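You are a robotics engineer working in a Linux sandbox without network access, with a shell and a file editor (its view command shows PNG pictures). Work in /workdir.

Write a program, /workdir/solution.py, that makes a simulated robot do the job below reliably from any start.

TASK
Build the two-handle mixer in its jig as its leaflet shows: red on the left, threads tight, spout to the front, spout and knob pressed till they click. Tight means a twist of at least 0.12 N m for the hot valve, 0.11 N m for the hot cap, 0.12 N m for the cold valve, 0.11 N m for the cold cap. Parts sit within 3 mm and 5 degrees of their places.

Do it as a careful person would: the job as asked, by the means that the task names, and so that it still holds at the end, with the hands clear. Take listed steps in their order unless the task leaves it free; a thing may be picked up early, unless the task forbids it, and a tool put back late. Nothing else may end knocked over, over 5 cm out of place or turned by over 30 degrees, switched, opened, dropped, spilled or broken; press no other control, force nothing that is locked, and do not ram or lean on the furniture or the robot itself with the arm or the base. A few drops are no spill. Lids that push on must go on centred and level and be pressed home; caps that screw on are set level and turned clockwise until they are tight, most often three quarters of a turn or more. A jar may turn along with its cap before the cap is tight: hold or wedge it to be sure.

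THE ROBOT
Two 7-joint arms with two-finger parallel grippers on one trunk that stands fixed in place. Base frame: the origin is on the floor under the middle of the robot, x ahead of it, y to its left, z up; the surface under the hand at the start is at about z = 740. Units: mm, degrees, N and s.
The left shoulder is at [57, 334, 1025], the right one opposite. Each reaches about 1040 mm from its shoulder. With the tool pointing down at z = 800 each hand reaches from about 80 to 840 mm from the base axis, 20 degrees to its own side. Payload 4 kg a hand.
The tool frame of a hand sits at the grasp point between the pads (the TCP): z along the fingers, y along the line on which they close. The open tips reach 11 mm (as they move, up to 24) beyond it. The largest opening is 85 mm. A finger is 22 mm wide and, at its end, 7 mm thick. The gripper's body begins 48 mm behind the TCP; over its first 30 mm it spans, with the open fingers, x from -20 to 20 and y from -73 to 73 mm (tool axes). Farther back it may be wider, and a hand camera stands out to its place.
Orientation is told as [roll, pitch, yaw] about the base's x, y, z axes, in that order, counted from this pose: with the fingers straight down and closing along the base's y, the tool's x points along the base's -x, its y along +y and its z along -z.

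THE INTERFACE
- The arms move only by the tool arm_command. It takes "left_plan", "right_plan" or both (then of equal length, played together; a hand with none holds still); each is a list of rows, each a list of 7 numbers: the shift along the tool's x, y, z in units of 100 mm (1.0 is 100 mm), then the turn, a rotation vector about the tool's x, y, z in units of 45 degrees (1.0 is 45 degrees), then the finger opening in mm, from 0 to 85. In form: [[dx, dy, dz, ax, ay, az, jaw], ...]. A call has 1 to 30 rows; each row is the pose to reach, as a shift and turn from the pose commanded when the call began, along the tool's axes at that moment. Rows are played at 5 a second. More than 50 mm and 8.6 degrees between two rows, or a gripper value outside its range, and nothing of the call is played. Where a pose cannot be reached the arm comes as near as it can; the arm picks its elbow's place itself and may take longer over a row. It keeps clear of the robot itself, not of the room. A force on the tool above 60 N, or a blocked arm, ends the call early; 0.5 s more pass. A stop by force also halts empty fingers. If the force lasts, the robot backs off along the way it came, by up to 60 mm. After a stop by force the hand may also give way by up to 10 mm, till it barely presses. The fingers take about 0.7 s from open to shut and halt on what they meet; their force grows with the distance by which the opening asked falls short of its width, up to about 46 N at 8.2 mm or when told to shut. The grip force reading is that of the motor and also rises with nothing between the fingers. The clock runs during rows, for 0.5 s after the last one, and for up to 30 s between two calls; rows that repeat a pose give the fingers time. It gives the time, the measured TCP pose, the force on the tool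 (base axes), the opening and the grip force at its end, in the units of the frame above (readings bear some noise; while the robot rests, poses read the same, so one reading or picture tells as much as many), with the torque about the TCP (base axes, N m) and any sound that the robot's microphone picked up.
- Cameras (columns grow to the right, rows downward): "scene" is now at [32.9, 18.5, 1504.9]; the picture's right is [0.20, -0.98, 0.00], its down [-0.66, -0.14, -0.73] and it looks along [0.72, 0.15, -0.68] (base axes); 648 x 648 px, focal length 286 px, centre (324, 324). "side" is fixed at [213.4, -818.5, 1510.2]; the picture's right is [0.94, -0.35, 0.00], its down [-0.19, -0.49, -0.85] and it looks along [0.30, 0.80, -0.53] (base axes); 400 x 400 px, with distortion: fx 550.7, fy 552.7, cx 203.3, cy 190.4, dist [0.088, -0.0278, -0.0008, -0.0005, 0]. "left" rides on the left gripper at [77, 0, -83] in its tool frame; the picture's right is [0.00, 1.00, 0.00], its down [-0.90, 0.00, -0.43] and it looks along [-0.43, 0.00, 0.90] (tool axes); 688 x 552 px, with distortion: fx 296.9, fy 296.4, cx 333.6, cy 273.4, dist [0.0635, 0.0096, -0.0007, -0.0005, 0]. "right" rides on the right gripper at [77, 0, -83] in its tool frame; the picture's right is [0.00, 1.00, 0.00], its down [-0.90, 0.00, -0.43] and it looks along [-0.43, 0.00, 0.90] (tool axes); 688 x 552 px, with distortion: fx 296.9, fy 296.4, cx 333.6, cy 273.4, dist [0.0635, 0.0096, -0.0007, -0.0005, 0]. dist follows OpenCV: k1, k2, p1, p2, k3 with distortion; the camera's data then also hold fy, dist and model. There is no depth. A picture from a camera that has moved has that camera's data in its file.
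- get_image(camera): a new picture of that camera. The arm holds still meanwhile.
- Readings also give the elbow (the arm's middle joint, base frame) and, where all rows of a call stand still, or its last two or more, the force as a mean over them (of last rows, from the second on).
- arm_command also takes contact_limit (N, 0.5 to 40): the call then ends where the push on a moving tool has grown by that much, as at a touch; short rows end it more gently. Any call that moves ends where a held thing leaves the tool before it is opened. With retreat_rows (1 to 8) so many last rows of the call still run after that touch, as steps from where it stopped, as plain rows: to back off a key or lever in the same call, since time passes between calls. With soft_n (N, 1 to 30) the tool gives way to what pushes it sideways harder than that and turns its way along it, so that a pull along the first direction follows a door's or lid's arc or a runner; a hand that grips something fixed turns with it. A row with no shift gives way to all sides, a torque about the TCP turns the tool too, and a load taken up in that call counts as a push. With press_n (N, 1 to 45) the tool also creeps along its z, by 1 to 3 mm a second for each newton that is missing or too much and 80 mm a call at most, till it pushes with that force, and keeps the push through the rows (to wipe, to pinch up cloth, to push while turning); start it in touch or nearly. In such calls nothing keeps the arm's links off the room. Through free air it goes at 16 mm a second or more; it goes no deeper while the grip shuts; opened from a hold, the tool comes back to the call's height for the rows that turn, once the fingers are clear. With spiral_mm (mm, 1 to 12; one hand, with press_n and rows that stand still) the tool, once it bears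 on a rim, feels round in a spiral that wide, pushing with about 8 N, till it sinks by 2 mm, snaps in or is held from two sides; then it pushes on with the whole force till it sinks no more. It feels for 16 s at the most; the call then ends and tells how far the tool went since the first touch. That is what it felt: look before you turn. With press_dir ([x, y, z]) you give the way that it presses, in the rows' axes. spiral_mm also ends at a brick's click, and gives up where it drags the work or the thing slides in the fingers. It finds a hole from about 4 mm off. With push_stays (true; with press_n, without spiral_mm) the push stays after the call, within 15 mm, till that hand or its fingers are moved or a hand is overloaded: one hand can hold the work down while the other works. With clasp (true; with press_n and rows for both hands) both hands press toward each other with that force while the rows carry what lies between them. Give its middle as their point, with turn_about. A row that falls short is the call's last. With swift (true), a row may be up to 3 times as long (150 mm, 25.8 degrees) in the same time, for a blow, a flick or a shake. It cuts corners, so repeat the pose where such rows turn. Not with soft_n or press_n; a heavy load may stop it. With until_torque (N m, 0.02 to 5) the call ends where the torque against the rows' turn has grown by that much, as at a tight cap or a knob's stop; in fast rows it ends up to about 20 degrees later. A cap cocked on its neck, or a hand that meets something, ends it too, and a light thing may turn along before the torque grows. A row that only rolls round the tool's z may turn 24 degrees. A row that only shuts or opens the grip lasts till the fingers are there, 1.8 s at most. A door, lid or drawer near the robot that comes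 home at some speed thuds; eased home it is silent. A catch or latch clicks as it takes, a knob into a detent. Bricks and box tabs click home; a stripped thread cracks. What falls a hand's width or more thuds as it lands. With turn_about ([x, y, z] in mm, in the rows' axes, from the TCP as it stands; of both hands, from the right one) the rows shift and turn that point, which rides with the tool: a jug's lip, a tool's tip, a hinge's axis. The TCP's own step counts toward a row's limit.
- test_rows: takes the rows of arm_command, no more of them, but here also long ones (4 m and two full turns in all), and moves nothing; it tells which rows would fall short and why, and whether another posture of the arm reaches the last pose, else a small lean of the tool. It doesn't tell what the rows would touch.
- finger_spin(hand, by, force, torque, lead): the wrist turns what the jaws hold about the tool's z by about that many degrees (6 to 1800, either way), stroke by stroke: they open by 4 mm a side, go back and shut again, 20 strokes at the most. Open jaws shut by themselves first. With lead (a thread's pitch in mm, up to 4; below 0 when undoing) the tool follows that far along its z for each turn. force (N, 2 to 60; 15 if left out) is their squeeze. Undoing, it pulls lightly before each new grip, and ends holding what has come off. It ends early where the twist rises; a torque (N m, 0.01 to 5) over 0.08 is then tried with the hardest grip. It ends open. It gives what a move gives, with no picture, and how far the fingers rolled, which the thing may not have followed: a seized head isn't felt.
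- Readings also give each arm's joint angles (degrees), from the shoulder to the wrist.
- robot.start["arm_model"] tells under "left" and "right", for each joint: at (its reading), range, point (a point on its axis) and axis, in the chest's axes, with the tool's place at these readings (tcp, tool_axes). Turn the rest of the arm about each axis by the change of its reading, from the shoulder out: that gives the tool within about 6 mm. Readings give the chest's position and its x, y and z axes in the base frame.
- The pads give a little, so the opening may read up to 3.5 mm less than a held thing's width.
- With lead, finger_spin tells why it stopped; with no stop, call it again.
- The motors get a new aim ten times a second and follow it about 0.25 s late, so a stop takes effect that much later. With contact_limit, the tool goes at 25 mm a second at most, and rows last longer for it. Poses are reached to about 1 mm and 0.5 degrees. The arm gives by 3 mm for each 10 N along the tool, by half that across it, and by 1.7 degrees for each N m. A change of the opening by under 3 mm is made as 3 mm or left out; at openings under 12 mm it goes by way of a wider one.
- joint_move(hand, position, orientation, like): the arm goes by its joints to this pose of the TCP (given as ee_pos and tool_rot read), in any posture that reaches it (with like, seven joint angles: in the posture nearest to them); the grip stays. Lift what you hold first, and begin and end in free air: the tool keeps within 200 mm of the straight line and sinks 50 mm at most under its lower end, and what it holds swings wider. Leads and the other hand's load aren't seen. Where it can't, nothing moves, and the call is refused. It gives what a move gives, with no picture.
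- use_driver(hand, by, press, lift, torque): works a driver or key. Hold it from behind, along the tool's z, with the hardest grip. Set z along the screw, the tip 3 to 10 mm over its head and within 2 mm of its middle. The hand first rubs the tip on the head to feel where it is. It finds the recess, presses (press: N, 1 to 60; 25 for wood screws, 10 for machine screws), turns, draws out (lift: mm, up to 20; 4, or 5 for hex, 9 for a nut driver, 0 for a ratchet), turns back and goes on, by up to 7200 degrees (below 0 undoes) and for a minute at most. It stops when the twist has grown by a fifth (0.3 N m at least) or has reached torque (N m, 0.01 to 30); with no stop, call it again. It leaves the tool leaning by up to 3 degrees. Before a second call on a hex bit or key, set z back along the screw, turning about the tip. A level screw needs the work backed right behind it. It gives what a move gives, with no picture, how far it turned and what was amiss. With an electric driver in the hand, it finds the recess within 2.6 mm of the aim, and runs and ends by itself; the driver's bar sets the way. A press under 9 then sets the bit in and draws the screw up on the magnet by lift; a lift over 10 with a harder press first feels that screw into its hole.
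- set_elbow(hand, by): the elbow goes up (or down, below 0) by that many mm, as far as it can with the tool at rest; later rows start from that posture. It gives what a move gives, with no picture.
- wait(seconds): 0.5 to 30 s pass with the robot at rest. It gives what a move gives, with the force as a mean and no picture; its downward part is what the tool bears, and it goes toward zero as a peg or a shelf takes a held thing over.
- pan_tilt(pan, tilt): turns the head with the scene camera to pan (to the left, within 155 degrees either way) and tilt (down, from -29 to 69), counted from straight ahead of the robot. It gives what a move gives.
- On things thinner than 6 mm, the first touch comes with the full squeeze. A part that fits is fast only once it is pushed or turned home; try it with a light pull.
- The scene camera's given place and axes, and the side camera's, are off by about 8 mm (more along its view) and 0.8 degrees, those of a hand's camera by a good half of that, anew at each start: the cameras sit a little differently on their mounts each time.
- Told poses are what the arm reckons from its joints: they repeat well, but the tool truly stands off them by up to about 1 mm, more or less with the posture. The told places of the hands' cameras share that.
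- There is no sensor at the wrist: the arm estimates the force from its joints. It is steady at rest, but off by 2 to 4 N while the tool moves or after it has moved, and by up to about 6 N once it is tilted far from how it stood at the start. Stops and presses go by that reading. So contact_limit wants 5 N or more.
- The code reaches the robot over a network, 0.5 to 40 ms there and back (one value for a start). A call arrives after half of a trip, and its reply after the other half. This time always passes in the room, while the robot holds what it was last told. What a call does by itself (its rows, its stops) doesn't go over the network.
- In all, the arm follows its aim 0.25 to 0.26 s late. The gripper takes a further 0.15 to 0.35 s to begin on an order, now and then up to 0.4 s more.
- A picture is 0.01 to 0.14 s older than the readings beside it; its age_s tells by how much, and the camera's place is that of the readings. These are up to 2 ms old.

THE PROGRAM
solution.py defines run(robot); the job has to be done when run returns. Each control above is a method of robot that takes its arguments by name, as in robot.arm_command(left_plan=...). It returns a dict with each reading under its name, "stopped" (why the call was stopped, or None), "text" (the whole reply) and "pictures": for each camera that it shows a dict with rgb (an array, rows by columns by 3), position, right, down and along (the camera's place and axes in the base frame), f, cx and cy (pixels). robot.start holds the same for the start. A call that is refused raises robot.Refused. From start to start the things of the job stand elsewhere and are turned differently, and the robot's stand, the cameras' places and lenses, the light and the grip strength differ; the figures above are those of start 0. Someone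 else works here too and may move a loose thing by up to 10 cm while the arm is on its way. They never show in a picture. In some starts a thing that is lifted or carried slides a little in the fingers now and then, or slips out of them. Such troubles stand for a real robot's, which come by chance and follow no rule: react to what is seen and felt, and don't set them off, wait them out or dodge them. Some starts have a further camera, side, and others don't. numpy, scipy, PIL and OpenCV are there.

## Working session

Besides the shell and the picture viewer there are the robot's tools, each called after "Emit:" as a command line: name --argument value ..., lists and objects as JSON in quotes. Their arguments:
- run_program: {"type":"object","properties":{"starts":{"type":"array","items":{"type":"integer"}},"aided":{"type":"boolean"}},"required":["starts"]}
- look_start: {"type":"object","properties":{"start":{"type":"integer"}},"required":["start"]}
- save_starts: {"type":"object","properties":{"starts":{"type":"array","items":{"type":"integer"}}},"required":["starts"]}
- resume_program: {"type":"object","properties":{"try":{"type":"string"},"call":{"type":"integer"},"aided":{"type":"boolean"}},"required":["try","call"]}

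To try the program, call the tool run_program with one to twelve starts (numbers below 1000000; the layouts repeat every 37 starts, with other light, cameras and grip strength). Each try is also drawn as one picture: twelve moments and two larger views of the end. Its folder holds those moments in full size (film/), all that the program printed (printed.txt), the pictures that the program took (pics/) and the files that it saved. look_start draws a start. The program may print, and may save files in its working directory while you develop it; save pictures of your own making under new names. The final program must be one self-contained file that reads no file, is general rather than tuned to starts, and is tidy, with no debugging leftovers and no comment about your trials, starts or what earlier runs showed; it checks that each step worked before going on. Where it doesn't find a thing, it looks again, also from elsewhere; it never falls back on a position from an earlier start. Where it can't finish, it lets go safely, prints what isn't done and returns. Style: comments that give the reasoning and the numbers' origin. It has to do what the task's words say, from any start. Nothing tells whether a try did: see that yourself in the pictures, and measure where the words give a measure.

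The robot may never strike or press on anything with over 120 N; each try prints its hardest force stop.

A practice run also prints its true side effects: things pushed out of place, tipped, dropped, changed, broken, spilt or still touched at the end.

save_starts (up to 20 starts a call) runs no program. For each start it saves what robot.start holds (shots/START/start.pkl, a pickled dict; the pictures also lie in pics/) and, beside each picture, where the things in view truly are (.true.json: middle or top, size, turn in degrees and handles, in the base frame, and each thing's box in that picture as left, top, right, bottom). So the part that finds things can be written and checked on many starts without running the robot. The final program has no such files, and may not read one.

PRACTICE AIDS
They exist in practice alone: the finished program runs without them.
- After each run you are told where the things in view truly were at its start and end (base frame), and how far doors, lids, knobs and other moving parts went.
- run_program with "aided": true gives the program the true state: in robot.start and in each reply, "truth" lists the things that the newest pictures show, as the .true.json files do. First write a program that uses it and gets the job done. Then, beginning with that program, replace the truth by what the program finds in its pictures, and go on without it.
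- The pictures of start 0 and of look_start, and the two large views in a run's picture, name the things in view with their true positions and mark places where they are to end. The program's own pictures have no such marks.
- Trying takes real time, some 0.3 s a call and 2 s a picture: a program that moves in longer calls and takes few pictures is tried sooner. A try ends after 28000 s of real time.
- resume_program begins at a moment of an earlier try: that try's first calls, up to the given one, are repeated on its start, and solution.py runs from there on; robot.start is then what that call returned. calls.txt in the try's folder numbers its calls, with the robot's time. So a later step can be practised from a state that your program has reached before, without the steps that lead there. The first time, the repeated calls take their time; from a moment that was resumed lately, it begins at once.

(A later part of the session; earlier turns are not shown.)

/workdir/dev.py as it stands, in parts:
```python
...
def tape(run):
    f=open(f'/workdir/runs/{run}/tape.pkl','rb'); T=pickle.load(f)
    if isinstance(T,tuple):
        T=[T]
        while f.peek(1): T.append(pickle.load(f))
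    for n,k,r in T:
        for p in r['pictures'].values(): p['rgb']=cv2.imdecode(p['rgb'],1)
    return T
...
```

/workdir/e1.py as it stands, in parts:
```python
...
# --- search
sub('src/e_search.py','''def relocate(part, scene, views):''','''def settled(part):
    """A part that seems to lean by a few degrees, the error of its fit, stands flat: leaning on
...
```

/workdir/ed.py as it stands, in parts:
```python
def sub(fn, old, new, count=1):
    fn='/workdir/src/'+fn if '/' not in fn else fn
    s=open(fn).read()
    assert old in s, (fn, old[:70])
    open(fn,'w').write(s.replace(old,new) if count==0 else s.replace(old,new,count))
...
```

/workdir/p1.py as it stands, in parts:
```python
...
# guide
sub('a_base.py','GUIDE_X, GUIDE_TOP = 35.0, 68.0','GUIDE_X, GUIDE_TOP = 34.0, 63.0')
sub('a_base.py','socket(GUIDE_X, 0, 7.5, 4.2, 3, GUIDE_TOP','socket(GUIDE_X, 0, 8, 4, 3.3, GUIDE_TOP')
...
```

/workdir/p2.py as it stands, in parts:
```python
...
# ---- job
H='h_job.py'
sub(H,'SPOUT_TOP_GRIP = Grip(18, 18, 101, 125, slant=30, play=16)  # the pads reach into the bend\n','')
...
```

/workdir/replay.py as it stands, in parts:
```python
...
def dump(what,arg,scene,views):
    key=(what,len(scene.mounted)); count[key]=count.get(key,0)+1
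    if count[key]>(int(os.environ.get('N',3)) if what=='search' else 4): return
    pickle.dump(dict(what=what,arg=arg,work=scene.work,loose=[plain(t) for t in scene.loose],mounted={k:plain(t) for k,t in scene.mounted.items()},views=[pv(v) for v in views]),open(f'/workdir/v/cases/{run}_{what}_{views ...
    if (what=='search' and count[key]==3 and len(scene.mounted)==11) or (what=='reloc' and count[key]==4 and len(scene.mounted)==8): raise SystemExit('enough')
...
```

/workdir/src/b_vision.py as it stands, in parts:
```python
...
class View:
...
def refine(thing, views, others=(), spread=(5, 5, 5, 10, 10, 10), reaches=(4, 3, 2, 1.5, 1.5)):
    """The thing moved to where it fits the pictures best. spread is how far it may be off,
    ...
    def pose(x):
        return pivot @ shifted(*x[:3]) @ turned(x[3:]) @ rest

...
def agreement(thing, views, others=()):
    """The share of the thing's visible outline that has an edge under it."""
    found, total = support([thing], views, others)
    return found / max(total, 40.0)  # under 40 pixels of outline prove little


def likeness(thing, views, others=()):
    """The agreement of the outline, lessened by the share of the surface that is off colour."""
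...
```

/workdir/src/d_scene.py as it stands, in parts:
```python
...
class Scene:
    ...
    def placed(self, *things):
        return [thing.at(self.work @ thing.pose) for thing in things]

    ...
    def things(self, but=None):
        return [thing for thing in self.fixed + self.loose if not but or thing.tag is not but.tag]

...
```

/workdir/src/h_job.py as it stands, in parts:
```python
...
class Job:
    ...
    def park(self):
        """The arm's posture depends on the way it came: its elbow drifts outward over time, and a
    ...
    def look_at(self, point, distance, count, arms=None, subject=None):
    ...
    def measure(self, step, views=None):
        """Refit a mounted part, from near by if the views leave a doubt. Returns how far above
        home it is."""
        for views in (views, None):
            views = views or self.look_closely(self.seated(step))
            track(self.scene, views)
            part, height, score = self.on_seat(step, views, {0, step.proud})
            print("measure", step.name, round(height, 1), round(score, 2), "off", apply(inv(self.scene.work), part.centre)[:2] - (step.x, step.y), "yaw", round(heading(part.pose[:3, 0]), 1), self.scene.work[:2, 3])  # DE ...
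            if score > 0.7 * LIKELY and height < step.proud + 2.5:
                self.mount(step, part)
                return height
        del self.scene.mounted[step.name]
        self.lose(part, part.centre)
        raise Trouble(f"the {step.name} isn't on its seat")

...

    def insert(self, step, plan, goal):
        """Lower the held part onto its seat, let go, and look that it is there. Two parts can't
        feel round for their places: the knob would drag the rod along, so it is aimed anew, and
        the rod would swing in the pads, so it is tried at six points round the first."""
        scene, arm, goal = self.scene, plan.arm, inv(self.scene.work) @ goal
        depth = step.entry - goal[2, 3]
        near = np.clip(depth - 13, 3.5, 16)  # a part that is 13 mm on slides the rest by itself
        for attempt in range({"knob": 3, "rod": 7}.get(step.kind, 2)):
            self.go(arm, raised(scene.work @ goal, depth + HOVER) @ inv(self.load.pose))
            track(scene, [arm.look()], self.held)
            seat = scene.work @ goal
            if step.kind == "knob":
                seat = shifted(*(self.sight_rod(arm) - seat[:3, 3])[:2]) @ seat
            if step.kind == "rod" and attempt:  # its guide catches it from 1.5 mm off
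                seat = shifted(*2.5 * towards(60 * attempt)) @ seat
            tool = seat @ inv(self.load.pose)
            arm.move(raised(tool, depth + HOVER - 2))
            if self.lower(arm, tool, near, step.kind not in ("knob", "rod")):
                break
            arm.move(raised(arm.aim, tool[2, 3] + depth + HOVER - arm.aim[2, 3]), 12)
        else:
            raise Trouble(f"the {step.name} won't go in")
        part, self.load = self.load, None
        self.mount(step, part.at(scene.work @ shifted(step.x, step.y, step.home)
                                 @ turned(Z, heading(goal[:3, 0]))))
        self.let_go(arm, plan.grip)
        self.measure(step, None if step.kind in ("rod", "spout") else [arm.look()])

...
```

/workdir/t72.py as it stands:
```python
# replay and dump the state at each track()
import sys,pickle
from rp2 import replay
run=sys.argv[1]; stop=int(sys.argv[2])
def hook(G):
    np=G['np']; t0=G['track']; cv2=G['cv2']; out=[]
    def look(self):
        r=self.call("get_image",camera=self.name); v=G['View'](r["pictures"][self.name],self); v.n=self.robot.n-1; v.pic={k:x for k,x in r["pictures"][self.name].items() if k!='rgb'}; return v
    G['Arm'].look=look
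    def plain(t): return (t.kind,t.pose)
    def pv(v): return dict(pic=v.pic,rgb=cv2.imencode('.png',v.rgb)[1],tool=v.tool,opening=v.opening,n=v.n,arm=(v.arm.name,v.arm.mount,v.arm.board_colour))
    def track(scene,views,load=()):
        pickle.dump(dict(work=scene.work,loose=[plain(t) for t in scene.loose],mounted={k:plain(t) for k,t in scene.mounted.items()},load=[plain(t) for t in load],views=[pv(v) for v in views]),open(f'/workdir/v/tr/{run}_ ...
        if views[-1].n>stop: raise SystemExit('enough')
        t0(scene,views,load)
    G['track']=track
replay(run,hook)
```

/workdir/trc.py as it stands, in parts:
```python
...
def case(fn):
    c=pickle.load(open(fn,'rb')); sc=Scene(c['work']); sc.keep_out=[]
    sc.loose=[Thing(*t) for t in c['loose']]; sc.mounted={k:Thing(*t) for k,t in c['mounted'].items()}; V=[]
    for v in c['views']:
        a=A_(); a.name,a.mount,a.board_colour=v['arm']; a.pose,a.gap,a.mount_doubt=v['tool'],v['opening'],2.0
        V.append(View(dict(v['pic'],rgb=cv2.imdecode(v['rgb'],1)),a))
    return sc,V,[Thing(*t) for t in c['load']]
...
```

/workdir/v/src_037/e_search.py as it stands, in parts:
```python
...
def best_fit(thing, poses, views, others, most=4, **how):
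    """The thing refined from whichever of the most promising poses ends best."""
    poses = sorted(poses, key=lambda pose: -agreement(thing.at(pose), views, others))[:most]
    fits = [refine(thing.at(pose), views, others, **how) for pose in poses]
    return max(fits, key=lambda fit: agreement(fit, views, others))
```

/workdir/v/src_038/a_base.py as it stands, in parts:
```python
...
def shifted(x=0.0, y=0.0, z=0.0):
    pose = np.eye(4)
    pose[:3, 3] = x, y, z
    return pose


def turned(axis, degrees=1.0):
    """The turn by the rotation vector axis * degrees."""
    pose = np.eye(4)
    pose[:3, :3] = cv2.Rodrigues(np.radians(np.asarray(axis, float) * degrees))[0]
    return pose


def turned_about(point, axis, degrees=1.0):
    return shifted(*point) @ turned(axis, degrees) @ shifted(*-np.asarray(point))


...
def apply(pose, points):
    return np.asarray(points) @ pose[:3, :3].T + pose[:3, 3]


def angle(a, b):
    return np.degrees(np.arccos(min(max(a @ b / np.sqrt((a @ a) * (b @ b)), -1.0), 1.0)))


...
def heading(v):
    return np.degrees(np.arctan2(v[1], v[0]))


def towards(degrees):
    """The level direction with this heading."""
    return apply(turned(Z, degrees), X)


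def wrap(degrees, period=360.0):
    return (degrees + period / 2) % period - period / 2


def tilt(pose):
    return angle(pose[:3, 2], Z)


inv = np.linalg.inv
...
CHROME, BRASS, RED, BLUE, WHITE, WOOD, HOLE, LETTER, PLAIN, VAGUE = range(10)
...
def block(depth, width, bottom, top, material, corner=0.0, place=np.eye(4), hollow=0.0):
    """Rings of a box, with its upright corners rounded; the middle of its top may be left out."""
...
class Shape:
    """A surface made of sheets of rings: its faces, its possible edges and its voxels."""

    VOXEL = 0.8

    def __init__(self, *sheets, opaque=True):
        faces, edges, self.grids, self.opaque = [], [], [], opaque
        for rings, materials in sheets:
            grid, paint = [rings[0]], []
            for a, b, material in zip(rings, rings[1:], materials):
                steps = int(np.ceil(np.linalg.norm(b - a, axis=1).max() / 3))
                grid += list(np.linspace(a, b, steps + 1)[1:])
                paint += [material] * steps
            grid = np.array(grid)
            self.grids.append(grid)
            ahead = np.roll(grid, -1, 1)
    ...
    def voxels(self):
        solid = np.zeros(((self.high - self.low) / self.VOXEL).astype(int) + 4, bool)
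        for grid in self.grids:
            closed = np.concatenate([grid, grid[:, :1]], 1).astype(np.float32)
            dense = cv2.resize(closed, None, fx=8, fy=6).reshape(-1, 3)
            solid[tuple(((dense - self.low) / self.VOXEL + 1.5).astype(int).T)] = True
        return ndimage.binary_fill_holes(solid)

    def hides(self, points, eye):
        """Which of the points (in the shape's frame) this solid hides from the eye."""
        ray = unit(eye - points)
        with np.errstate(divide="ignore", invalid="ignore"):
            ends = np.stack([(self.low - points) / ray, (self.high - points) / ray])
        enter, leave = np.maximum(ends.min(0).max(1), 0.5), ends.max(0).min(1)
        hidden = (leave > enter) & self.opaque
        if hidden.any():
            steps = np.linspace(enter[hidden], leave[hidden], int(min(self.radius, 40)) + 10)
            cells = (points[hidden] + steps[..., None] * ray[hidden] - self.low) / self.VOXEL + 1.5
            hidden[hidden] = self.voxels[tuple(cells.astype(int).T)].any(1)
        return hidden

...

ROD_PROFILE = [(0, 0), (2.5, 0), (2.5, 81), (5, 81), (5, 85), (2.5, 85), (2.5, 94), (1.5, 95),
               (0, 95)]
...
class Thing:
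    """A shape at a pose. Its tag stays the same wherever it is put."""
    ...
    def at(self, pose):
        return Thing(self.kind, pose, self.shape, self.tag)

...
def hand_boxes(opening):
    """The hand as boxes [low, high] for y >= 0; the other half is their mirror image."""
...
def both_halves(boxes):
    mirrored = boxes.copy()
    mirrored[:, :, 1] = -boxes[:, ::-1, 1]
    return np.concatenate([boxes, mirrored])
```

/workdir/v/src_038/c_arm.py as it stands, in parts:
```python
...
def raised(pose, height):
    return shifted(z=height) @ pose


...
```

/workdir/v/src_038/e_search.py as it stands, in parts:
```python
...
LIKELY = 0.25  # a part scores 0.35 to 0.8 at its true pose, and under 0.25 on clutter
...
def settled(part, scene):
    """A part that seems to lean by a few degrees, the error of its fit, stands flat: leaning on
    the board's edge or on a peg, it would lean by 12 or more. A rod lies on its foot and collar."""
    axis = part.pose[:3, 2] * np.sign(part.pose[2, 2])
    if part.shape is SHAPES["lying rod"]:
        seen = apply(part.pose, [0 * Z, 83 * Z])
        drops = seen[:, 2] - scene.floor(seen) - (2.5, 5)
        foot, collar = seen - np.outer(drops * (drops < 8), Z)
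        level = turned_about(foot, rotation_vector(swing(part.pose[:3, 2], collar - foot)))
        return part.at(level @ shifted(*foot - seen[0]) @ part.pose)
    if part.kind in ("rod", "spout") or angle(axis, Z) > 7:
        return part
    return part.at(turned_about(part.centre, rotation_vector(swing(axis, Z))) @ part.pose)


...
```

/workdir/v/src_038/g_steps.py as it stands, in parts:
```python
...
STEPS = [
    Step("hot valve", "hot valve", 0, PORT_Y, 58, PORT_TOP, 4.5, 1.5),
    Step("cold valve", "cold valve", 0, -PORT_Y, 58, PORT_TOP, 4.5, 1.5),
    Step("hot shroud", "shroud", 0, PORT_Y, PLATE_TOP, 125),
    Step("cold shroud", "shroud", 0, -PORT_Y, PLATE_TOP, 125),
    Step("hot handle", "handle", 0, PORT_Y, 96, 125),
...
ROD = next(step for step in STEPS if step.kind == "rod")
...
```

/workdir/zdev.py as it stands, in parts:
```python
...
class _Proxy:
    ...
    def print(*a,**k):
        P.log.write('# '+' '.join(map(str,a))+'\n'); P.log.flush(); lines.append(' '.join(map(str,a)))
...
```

```bash
cd /workdir; (python t72.py 041_start116 380; python t72.py 041_start125 9999;  python t72.py 041_start143 9999) > /tmp/a.txt 2>&1 &
cd /workdir; (python t72.py 041_start118 9999; python t72.py 041_start132 9999; python t72.py 041_start111 9999) > /tmp/b.txt 2>&1 &
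cd /workdir; cat > /tmp/p.py <<'E'
from ed import *
sub('a_base.py','''    VOXEL = 0.8

    def __init__(self, *sheets, opaque=True):
        faces, edges, self.grids, self.opaque = [], [], [], opaque
''','''    def __init__(self, *sheets, opaque=True, voxel=0.8):
        faces, edges, self.grids, self.opaque, self.voxel = [], [], [], opaque, voxel
''')
sub('a_base.py','self.VOXEL','self.voxel',0)
s=open('/workdir/src/a_base.py').read()
s+='''

def hand_shape(opening):
    """The hand as a thing that is in the way of the other one and of its view."""
    return Shape(*(block(*(high - low)[:2], low[2], high[2], PLAIN,
                         place=shifted(*(low + high)[:2] / 2))
                   for low, high in both_halves(hand_boxes(opening))), voxel=3)
'''
open('/workdir/src/a_base.py','w').write(s)
sub('e_search.py','''    if part.kind in ("rod", "spout") or angle(axis, Z) > 7:
''','''    if part.kind == "rod" and part.pose[2, 3] < scene.work[2, 3] + 6:  # in its stand
        return part.at(raised(part.pose, scene.work[2, 3] - part.pose[2, 3]))
    if part.kind in ("rod", "spout") or angle(axis, Z) > 7:
''')
sub('h_job.py','''    def insert(self, step, plan, goal):
        """Lower the held part onto its seat, let go, and look that it is there. Two parts can't
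        feel round for their places: the knob would drag the rod along, so it is aimed anew, and
        the rod would swing in the pads, so it is tried at six points round the first."""
''','''    def sight_foot(self, arm):
        """The rod swings easily in the pads, and their own camera looks along it. So the other
        hand looks how it hangs over the guide. Only the way from there to the guide is taken
        from these pictures, which leaves out the errors of both arms."""
        scene, work, load, (rod,) = self.scene, self.scene.work, self.load, self.held
        hand = Thing("hand", arm.pose, hand_shape(arm.gap))
        scene.loose += [hand, rod]
        self.busy = self.load = None
        try:
            helpers = [other for other in self.arms if other is not arm]
            views = self.look_at(rod.pose[:3, 3], 130, 2, helpers, rod)
            self.park()
            track(scene, views)
            collar, others = apply(rod.pose, COLLAR * Z), scene.things(rod)
            poses = [scene.work @ inv(work) @ turned_about(collar, arm.pose[:3, 1], swung)
                     @ rod.pose for swung in range(-15, 16)]
            seen = best_fit(rod, poses, views, others, spread=(2, 2, 1, 2, 2, 1))
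            print("  foot", len(views), round(likeness(seen, views, others), 2), apply(inv(scene.work), seen.pose[:3, 3]), "was", apply(inv(work), rod.pose[:3, 3]), "tilt", round(tilt(seen.pose), 1), (scene.work - work)[:2, 3])  # DEV
            if len(views) > 1 and likeness(seen, views, others) > LIKELY:
                load = load.at(inv(arm.pose) @ work @ inv(scene.work) @ seen.pose)
        finally:
            del scene.loose[-2:]
            scene.work, self.busy, self.load = work, arm, load

    def insert(self, step, plan, goal):
        """Lower the held part onto its seat, let go, and look that it is there. Two parts can't
        feel round for their places and are aimed anew instead: the knob would drag the rod along,
        and the rod would swing in the pads."""
''')
sub('h_job.py','''        for attempt in range({"knob": 3, "rod": 7}.get(step.kind, 2)):
''','''        aimed = step.kind in ("knob", "rod")
        for _ in range(4 if aimed else 2):
''')
sub('h_job.py','''            if step.kind == "rod" and attempt:  # its guide catches it from 1.5 mm off
                seat = shifted(*2.5 * towards(60 * attempt)) @ seat
''','''            if step.kind == "rod":
                self.sight_foot(arm)
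''')
sub('h_job.py','''near, step.kind not in ("knob", "rod")):''','''near, may_search=not aimed):''')
sub('h_job.py','''            if score > 0.7 * LIKELY and height < step.proud + 2.5:
''','''            # The thin rod's outline finds more edges by chance.
            if score > (1 if step is ROD else 0.7) * LIKELY and height < step.proud + 2.5:
''')
sub('a_base.py','''ROD_PROFILE = [''','''COLLAR = 83.0  # its middle, from the rod's foot
ROD_PROFILE = [''')
sub('e_search.py','[0 * Z, 83 * Z]','[0 * Z, COLLAR * Z]')
E
python /tmp/p.py; ./mk.sh; sleep 420; cat /tmp/a.txt /tmp/b.txt | grep cpu
```

```text
 | cpu 79s 457MB
The mixer is built. | cpu 134s 406MB
The mixer is built. | cpu 129s 403MB
The mixer is built. | cpu 128s 392MB
The mixer is built. | cpu 151s 405MB
```

```bash
cd /workdir; cat /tmp/a.txt /tmp/b.txt | grep cpu; pgrep -af t72; grep -c sight_foot src/h_job.py; ls v/tr | wc -l; cat > t74.py <<'E'
# handle yaw estimators against the truth
from trc import *
import os
def truths(run):
    fn=f'v/tr/{run}.truth'
    if not os.path.exists(fn):
        f=open(f'runs/{run}/tape.pkl','rb'); D={}; n=0
        while f.peek(1):
            nm,k,r=pickle.load(f)
            if nm=='get_image': D[n]=r.get('truth')
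            n+=1
        pickle.dump(D,open(fn,'wb'))
    return pickle.load(open(fn,'rb'))
def cases():
    for run in sorted({os.path.basename(f).rsplit('_',1)[0] for f in glob.glob('v/tr/*.pkl')}):
        D=truths(run); seen=set()
        for fn in sorted(glob.glob(f'v/tr/{run}_*.pkl')):
            c=pickle.load(open(fn,'rb')); n=c['views'][-1]['n']
            hs=[k for k in c['mounted'] if 'handle' in k]
            if not hs or c['load']: continue
            k=hs[-1]
            if list(c['mounted'])[-1]!=k: continue
            p=apply(c['work'],c['mounted'][k][1][:3,3])
            t=[t for t in D[n] or [] if t['name']=='cross handle' and np.linalg.norm(t['centre'][:2]-p[:2])<8]
            if t: yield fn,next(s for s in STEPS if s.name==k),wrap(t[0]['yaw'],90)
if __name__=='__main__':
  for fn,step,true in cases():
    sc,V,load=case(fn); track(sc,V); others=sc.things(); part=sc.placed(sc.mounted[step.name])[0]
    at=lambda a:part.at(sc.work@shifted(step.x,step.y,step.home)@turned(Z,a))
    yaw=lambda t:round(wrap(heading(t.pose[:3,0]),90),1)
    sp=(0.1,0.1,2,0.2,0.2,5)
    A=np.arange(-8,8.1,1); ag=np.array([agreement(at(a),V,others) for a in A])
    print(fn[13:-4],step.name[0],len(V),'true',true,'| from -6,-3,0,3,6',[yaw(refine(at(a),V,others,spread=sp)) for a in (-6,-3,0,3,6)],'scan',A[ag.argmax()],round(ag.max(),2),round(ag.min(),2),flush=True)
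E
python t74.py
```

```text
 | cpu 79s 457MB
The mixer is built. | cpu 134s 406MB
The mixer is built. | cpu 129s 403MB
The mixer is built. | cpu 128s 392MB
The mixer is built. | cpu 151s 405MB
The mixer is built. | cpu 146s 399MB
2
313
t21_0229 h 1 true 0.0 | from -6,-3,0,3,6 [-3.1, 1.8, 1.8, 1.9, 2.0] scan 2.0 0.48 0.28
t21_0250 c 1 true -1.0 | from -6,-3,0,3,6 [-2.8, -2.5, -2.4, 0.1, 1.9] scan -2.0 0.44 0.27
t21_0254 c 2 true -1.0 | from -6,-3,0,3,6 [-2.3, -0.1, 0.1, 0.2, 0.6] scan 0.0 0.37 0.25
t35_0221 h 1 true 1.0 | from -6,-3,0,3,6 [-1.3, 2.0, 2.5, 2.5, 2.6] scan 2.0 0.51 0.32
t35_0225 h 2 true 1.0 | from -6,-3,0,3,6 [-0.3, -0.1, 0.1, 2.0, 2.6] scan 3.0 0.42 0.31
t35_0247 c 1 true 0.0 | from -6,-3,0,3,6 [-3.2, -1.3, -0.5, 2.9, 3.2] scan -2.0 0.4 0.3
t6_0240 h 1 true 0.0 | from -6,-3,0,3,6 [-1.3, 1.1, 1.7, 1.8, 1.9] scan 1.0 0.38 0.25
t6_0262 c 1 true 1.0 | from -6,-3,0,3,6 [-1.6, 1.3, 1.7, 1.7, 1.8] scan 2.0 0.44 0.3
t66_0259 h 1 true -3.0 | from -6,-3,0,3,6 [-2.5, -2.4, -2.4, 0.8, 2.2] scan -3.0 0.38 0.25
t66_0263 h 2 true -3.0 | from -6,-3,0,3,6 [-3.9, -3.7, -3.6, -3.3, 0.8] scan -4.0 0.42 0.29
t66_0287 h 1 true 0.0 | from -6,-3,0,3,6 [-2.5, -2.4, 0.6, 2.1, 2.3] scan -1.0 0.43 0.31
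t66_0310 c 1 true 4.0 | from -6,-3,0,3,6 [-8.4, 1.3, 1.8, 2.7, 3.4] scan 5.0 0.42 0.28
t111_0215 h 1 true 1.0 | from -6,-3,0,3,6 [-1.6, 1.2, 2.4, 2.6, 2.6] scan 1.0 0.51 0.35
t111_0219 h 2 true 1.0 | from -6,-3,0,3,6 [-0.9, -0.1, 1.8, 2.2, 2.3] scan 1.0 0.44 0.32
t111_0243 c 1 true 1.0 | from -6,-3,0,3,6 [-6.5, -0.4, 1.8, 2.6, 3.1] scan 2.0 0.44 0.32
t116_0243 h 1 true -1.0 | from -6,-3,0,3,6 [-3.2, 0.7, 0.9, 1.0, 1.2] scan 0.0 0.44 0.28
t116_0265 c 1 true 5.0 | from -6,-3,0,3,6 [-8.1, 2.0, 2.5, 4.9, 5.0] scan 3.0 0.41 0.26
t116_0269 c 2 true 5.0 | from -6,-3,0,3,6 [-5.7, 2.0, 2.5, 3.8, 4.8] scan 2.0 0.41 0.29
t118_0211 h 1 true -1.0 | from -6,-3,0,3,6 [-3.2, -0.2, 0.3, 0.4, 1.0] scan 0.0 0.44 0.28
t118_0232 c 1 true -3.0 | from -6,-3,0,3,6 [-3.7, -3.7, -0.1, 0.1, 0.6] scan -3.0 0.4 0.26
t125_0244 h 1 true 2.0 | from -6,-3,0,3,6 [-8.1, 0.4, 4.3, 4.5, 4.5] scan 5.0 0.38 0.25
t125_0248 h 2 true 2.0 | from -6,-3,0,3,6 [-1.0, 2.8, 2.9, 3.1, 3.3] scan 4.0 0.37 0.26
t125_0272 h 1 true -1.0 | from -6,-3,0,3,6 [-2.2, -2.1, 0.1, 0.3, 0.4] scan 0.0 0.56 0.39
t125_0294 c 1 true 4.0 | from -6,-3,0,3,6 [-8.8, 1.5, 1.6, 1.7, 4.5] scan 1.0 0.44 0.31
t132_0242 h 1 true -1.0 | from -6,-3,0,3,6 [-3.5, 1.3, 1.5, 1.5, 1.6] scan 2.0 0.46 0.27
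t132_0263 c 1 true 2.0 | from -6,-3,0,3,6 [-6.5, 0.6, 0.8, 1.2, 1.7] scan 1.0 0.37 0.26
t143_0259 h 1 true 1.0 | from -6,-3,0,3,6 [-1.3, -0.3, 2.8, 2.8, 2.9] scan 2.0 0.48 0.32
t143_0263 h 2 true 1.0 | from -6,-3,0,3,6 [-1.7, -1.5, -1.4, 3.4, 3.6] scan 4.0 0.41 0.3
t143_0285 c 1 true -1.0 | from -6,-3,0,3,6 [-4.0, -1.0, -0.8, 0.3, 8.4] scan 0.0 0.26 0.21
```

```bash
cd /workdir; ls; wc -l src/*.py; cat mk.sh final.sh
```

```text
bench.py
crop.py
dev.py
dry.py
e1.py
e2.py
ed.py
ex1.py
ex2.py
ex3.py
ex4.py
ex5.py
ex6.py
final.py
final.sh
lg.sh
lib0.py
meas.py
mk.sh
p1.py
p2.py
p3.py
pics
q.sh
replay.py
rp2.py
runs
sh.sh
shots
solution.py
src
stage.py
start0
t1.py
t10.py
t11.py
t12.py
t13.py
t14.py
t15.py
t16.py
t17.py
t18.py
t19.py
t2.py
t20.py
t21.py
t22.py
t23.py
t24.py
t25.py
t26.py
t27.py
t28.py
t29.py
t2g.py
t3.py
t30.py
t31.py
t32.py
t33.py
t34.py
t35.py
t36.py
t37.py
t38.py
t39.py
t4.py
t40.py
t41.py
t42.py
t43.py
t44.py
t45.py
t46.py
t47.py
t48.py
t49.py
t5.py
t50.py
t51.py
t52.py
t53.py
t54.py
t55.py
t56.py
t57.py
t58.py
t59.py
t6.py
t60.py
t61.py
t62.py
t63.py
t64.py
t65.py
t66.py
t67.py
t68.py
t69.py
t7.py
t70.py
t71.py
t72.py
t73.py
t74.py
t8.py
t9.py
tools_truth.py
tp.py
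trc.py
unused.py
v
zdev.py
   364 src/a_base.py
   340 src/b_vision.py
   273 src/c_arm.py
   258 src/d_scene.py
   240 src/e_search.py
   255 src/f_plan.py
   162 src/g_steps.py
   677 src/h_job.py
  2569 total
#!/bin/bash
cat src/[a-h]_*.py zdev.py > solution.py
if [ -n "$1" ]; then echo "_RESUME=('/workdir/runs/$1/tape.pkl',$2)" >> solution.py; fi
python -c "import ast;ast.parse(open('solution.py').read())"
#!/bin/bash
cat src/[a-h]_*.py | grep -v "# DEV$" > final.py
python -c "import ast;ast.parse(open('final.py').read())"
```

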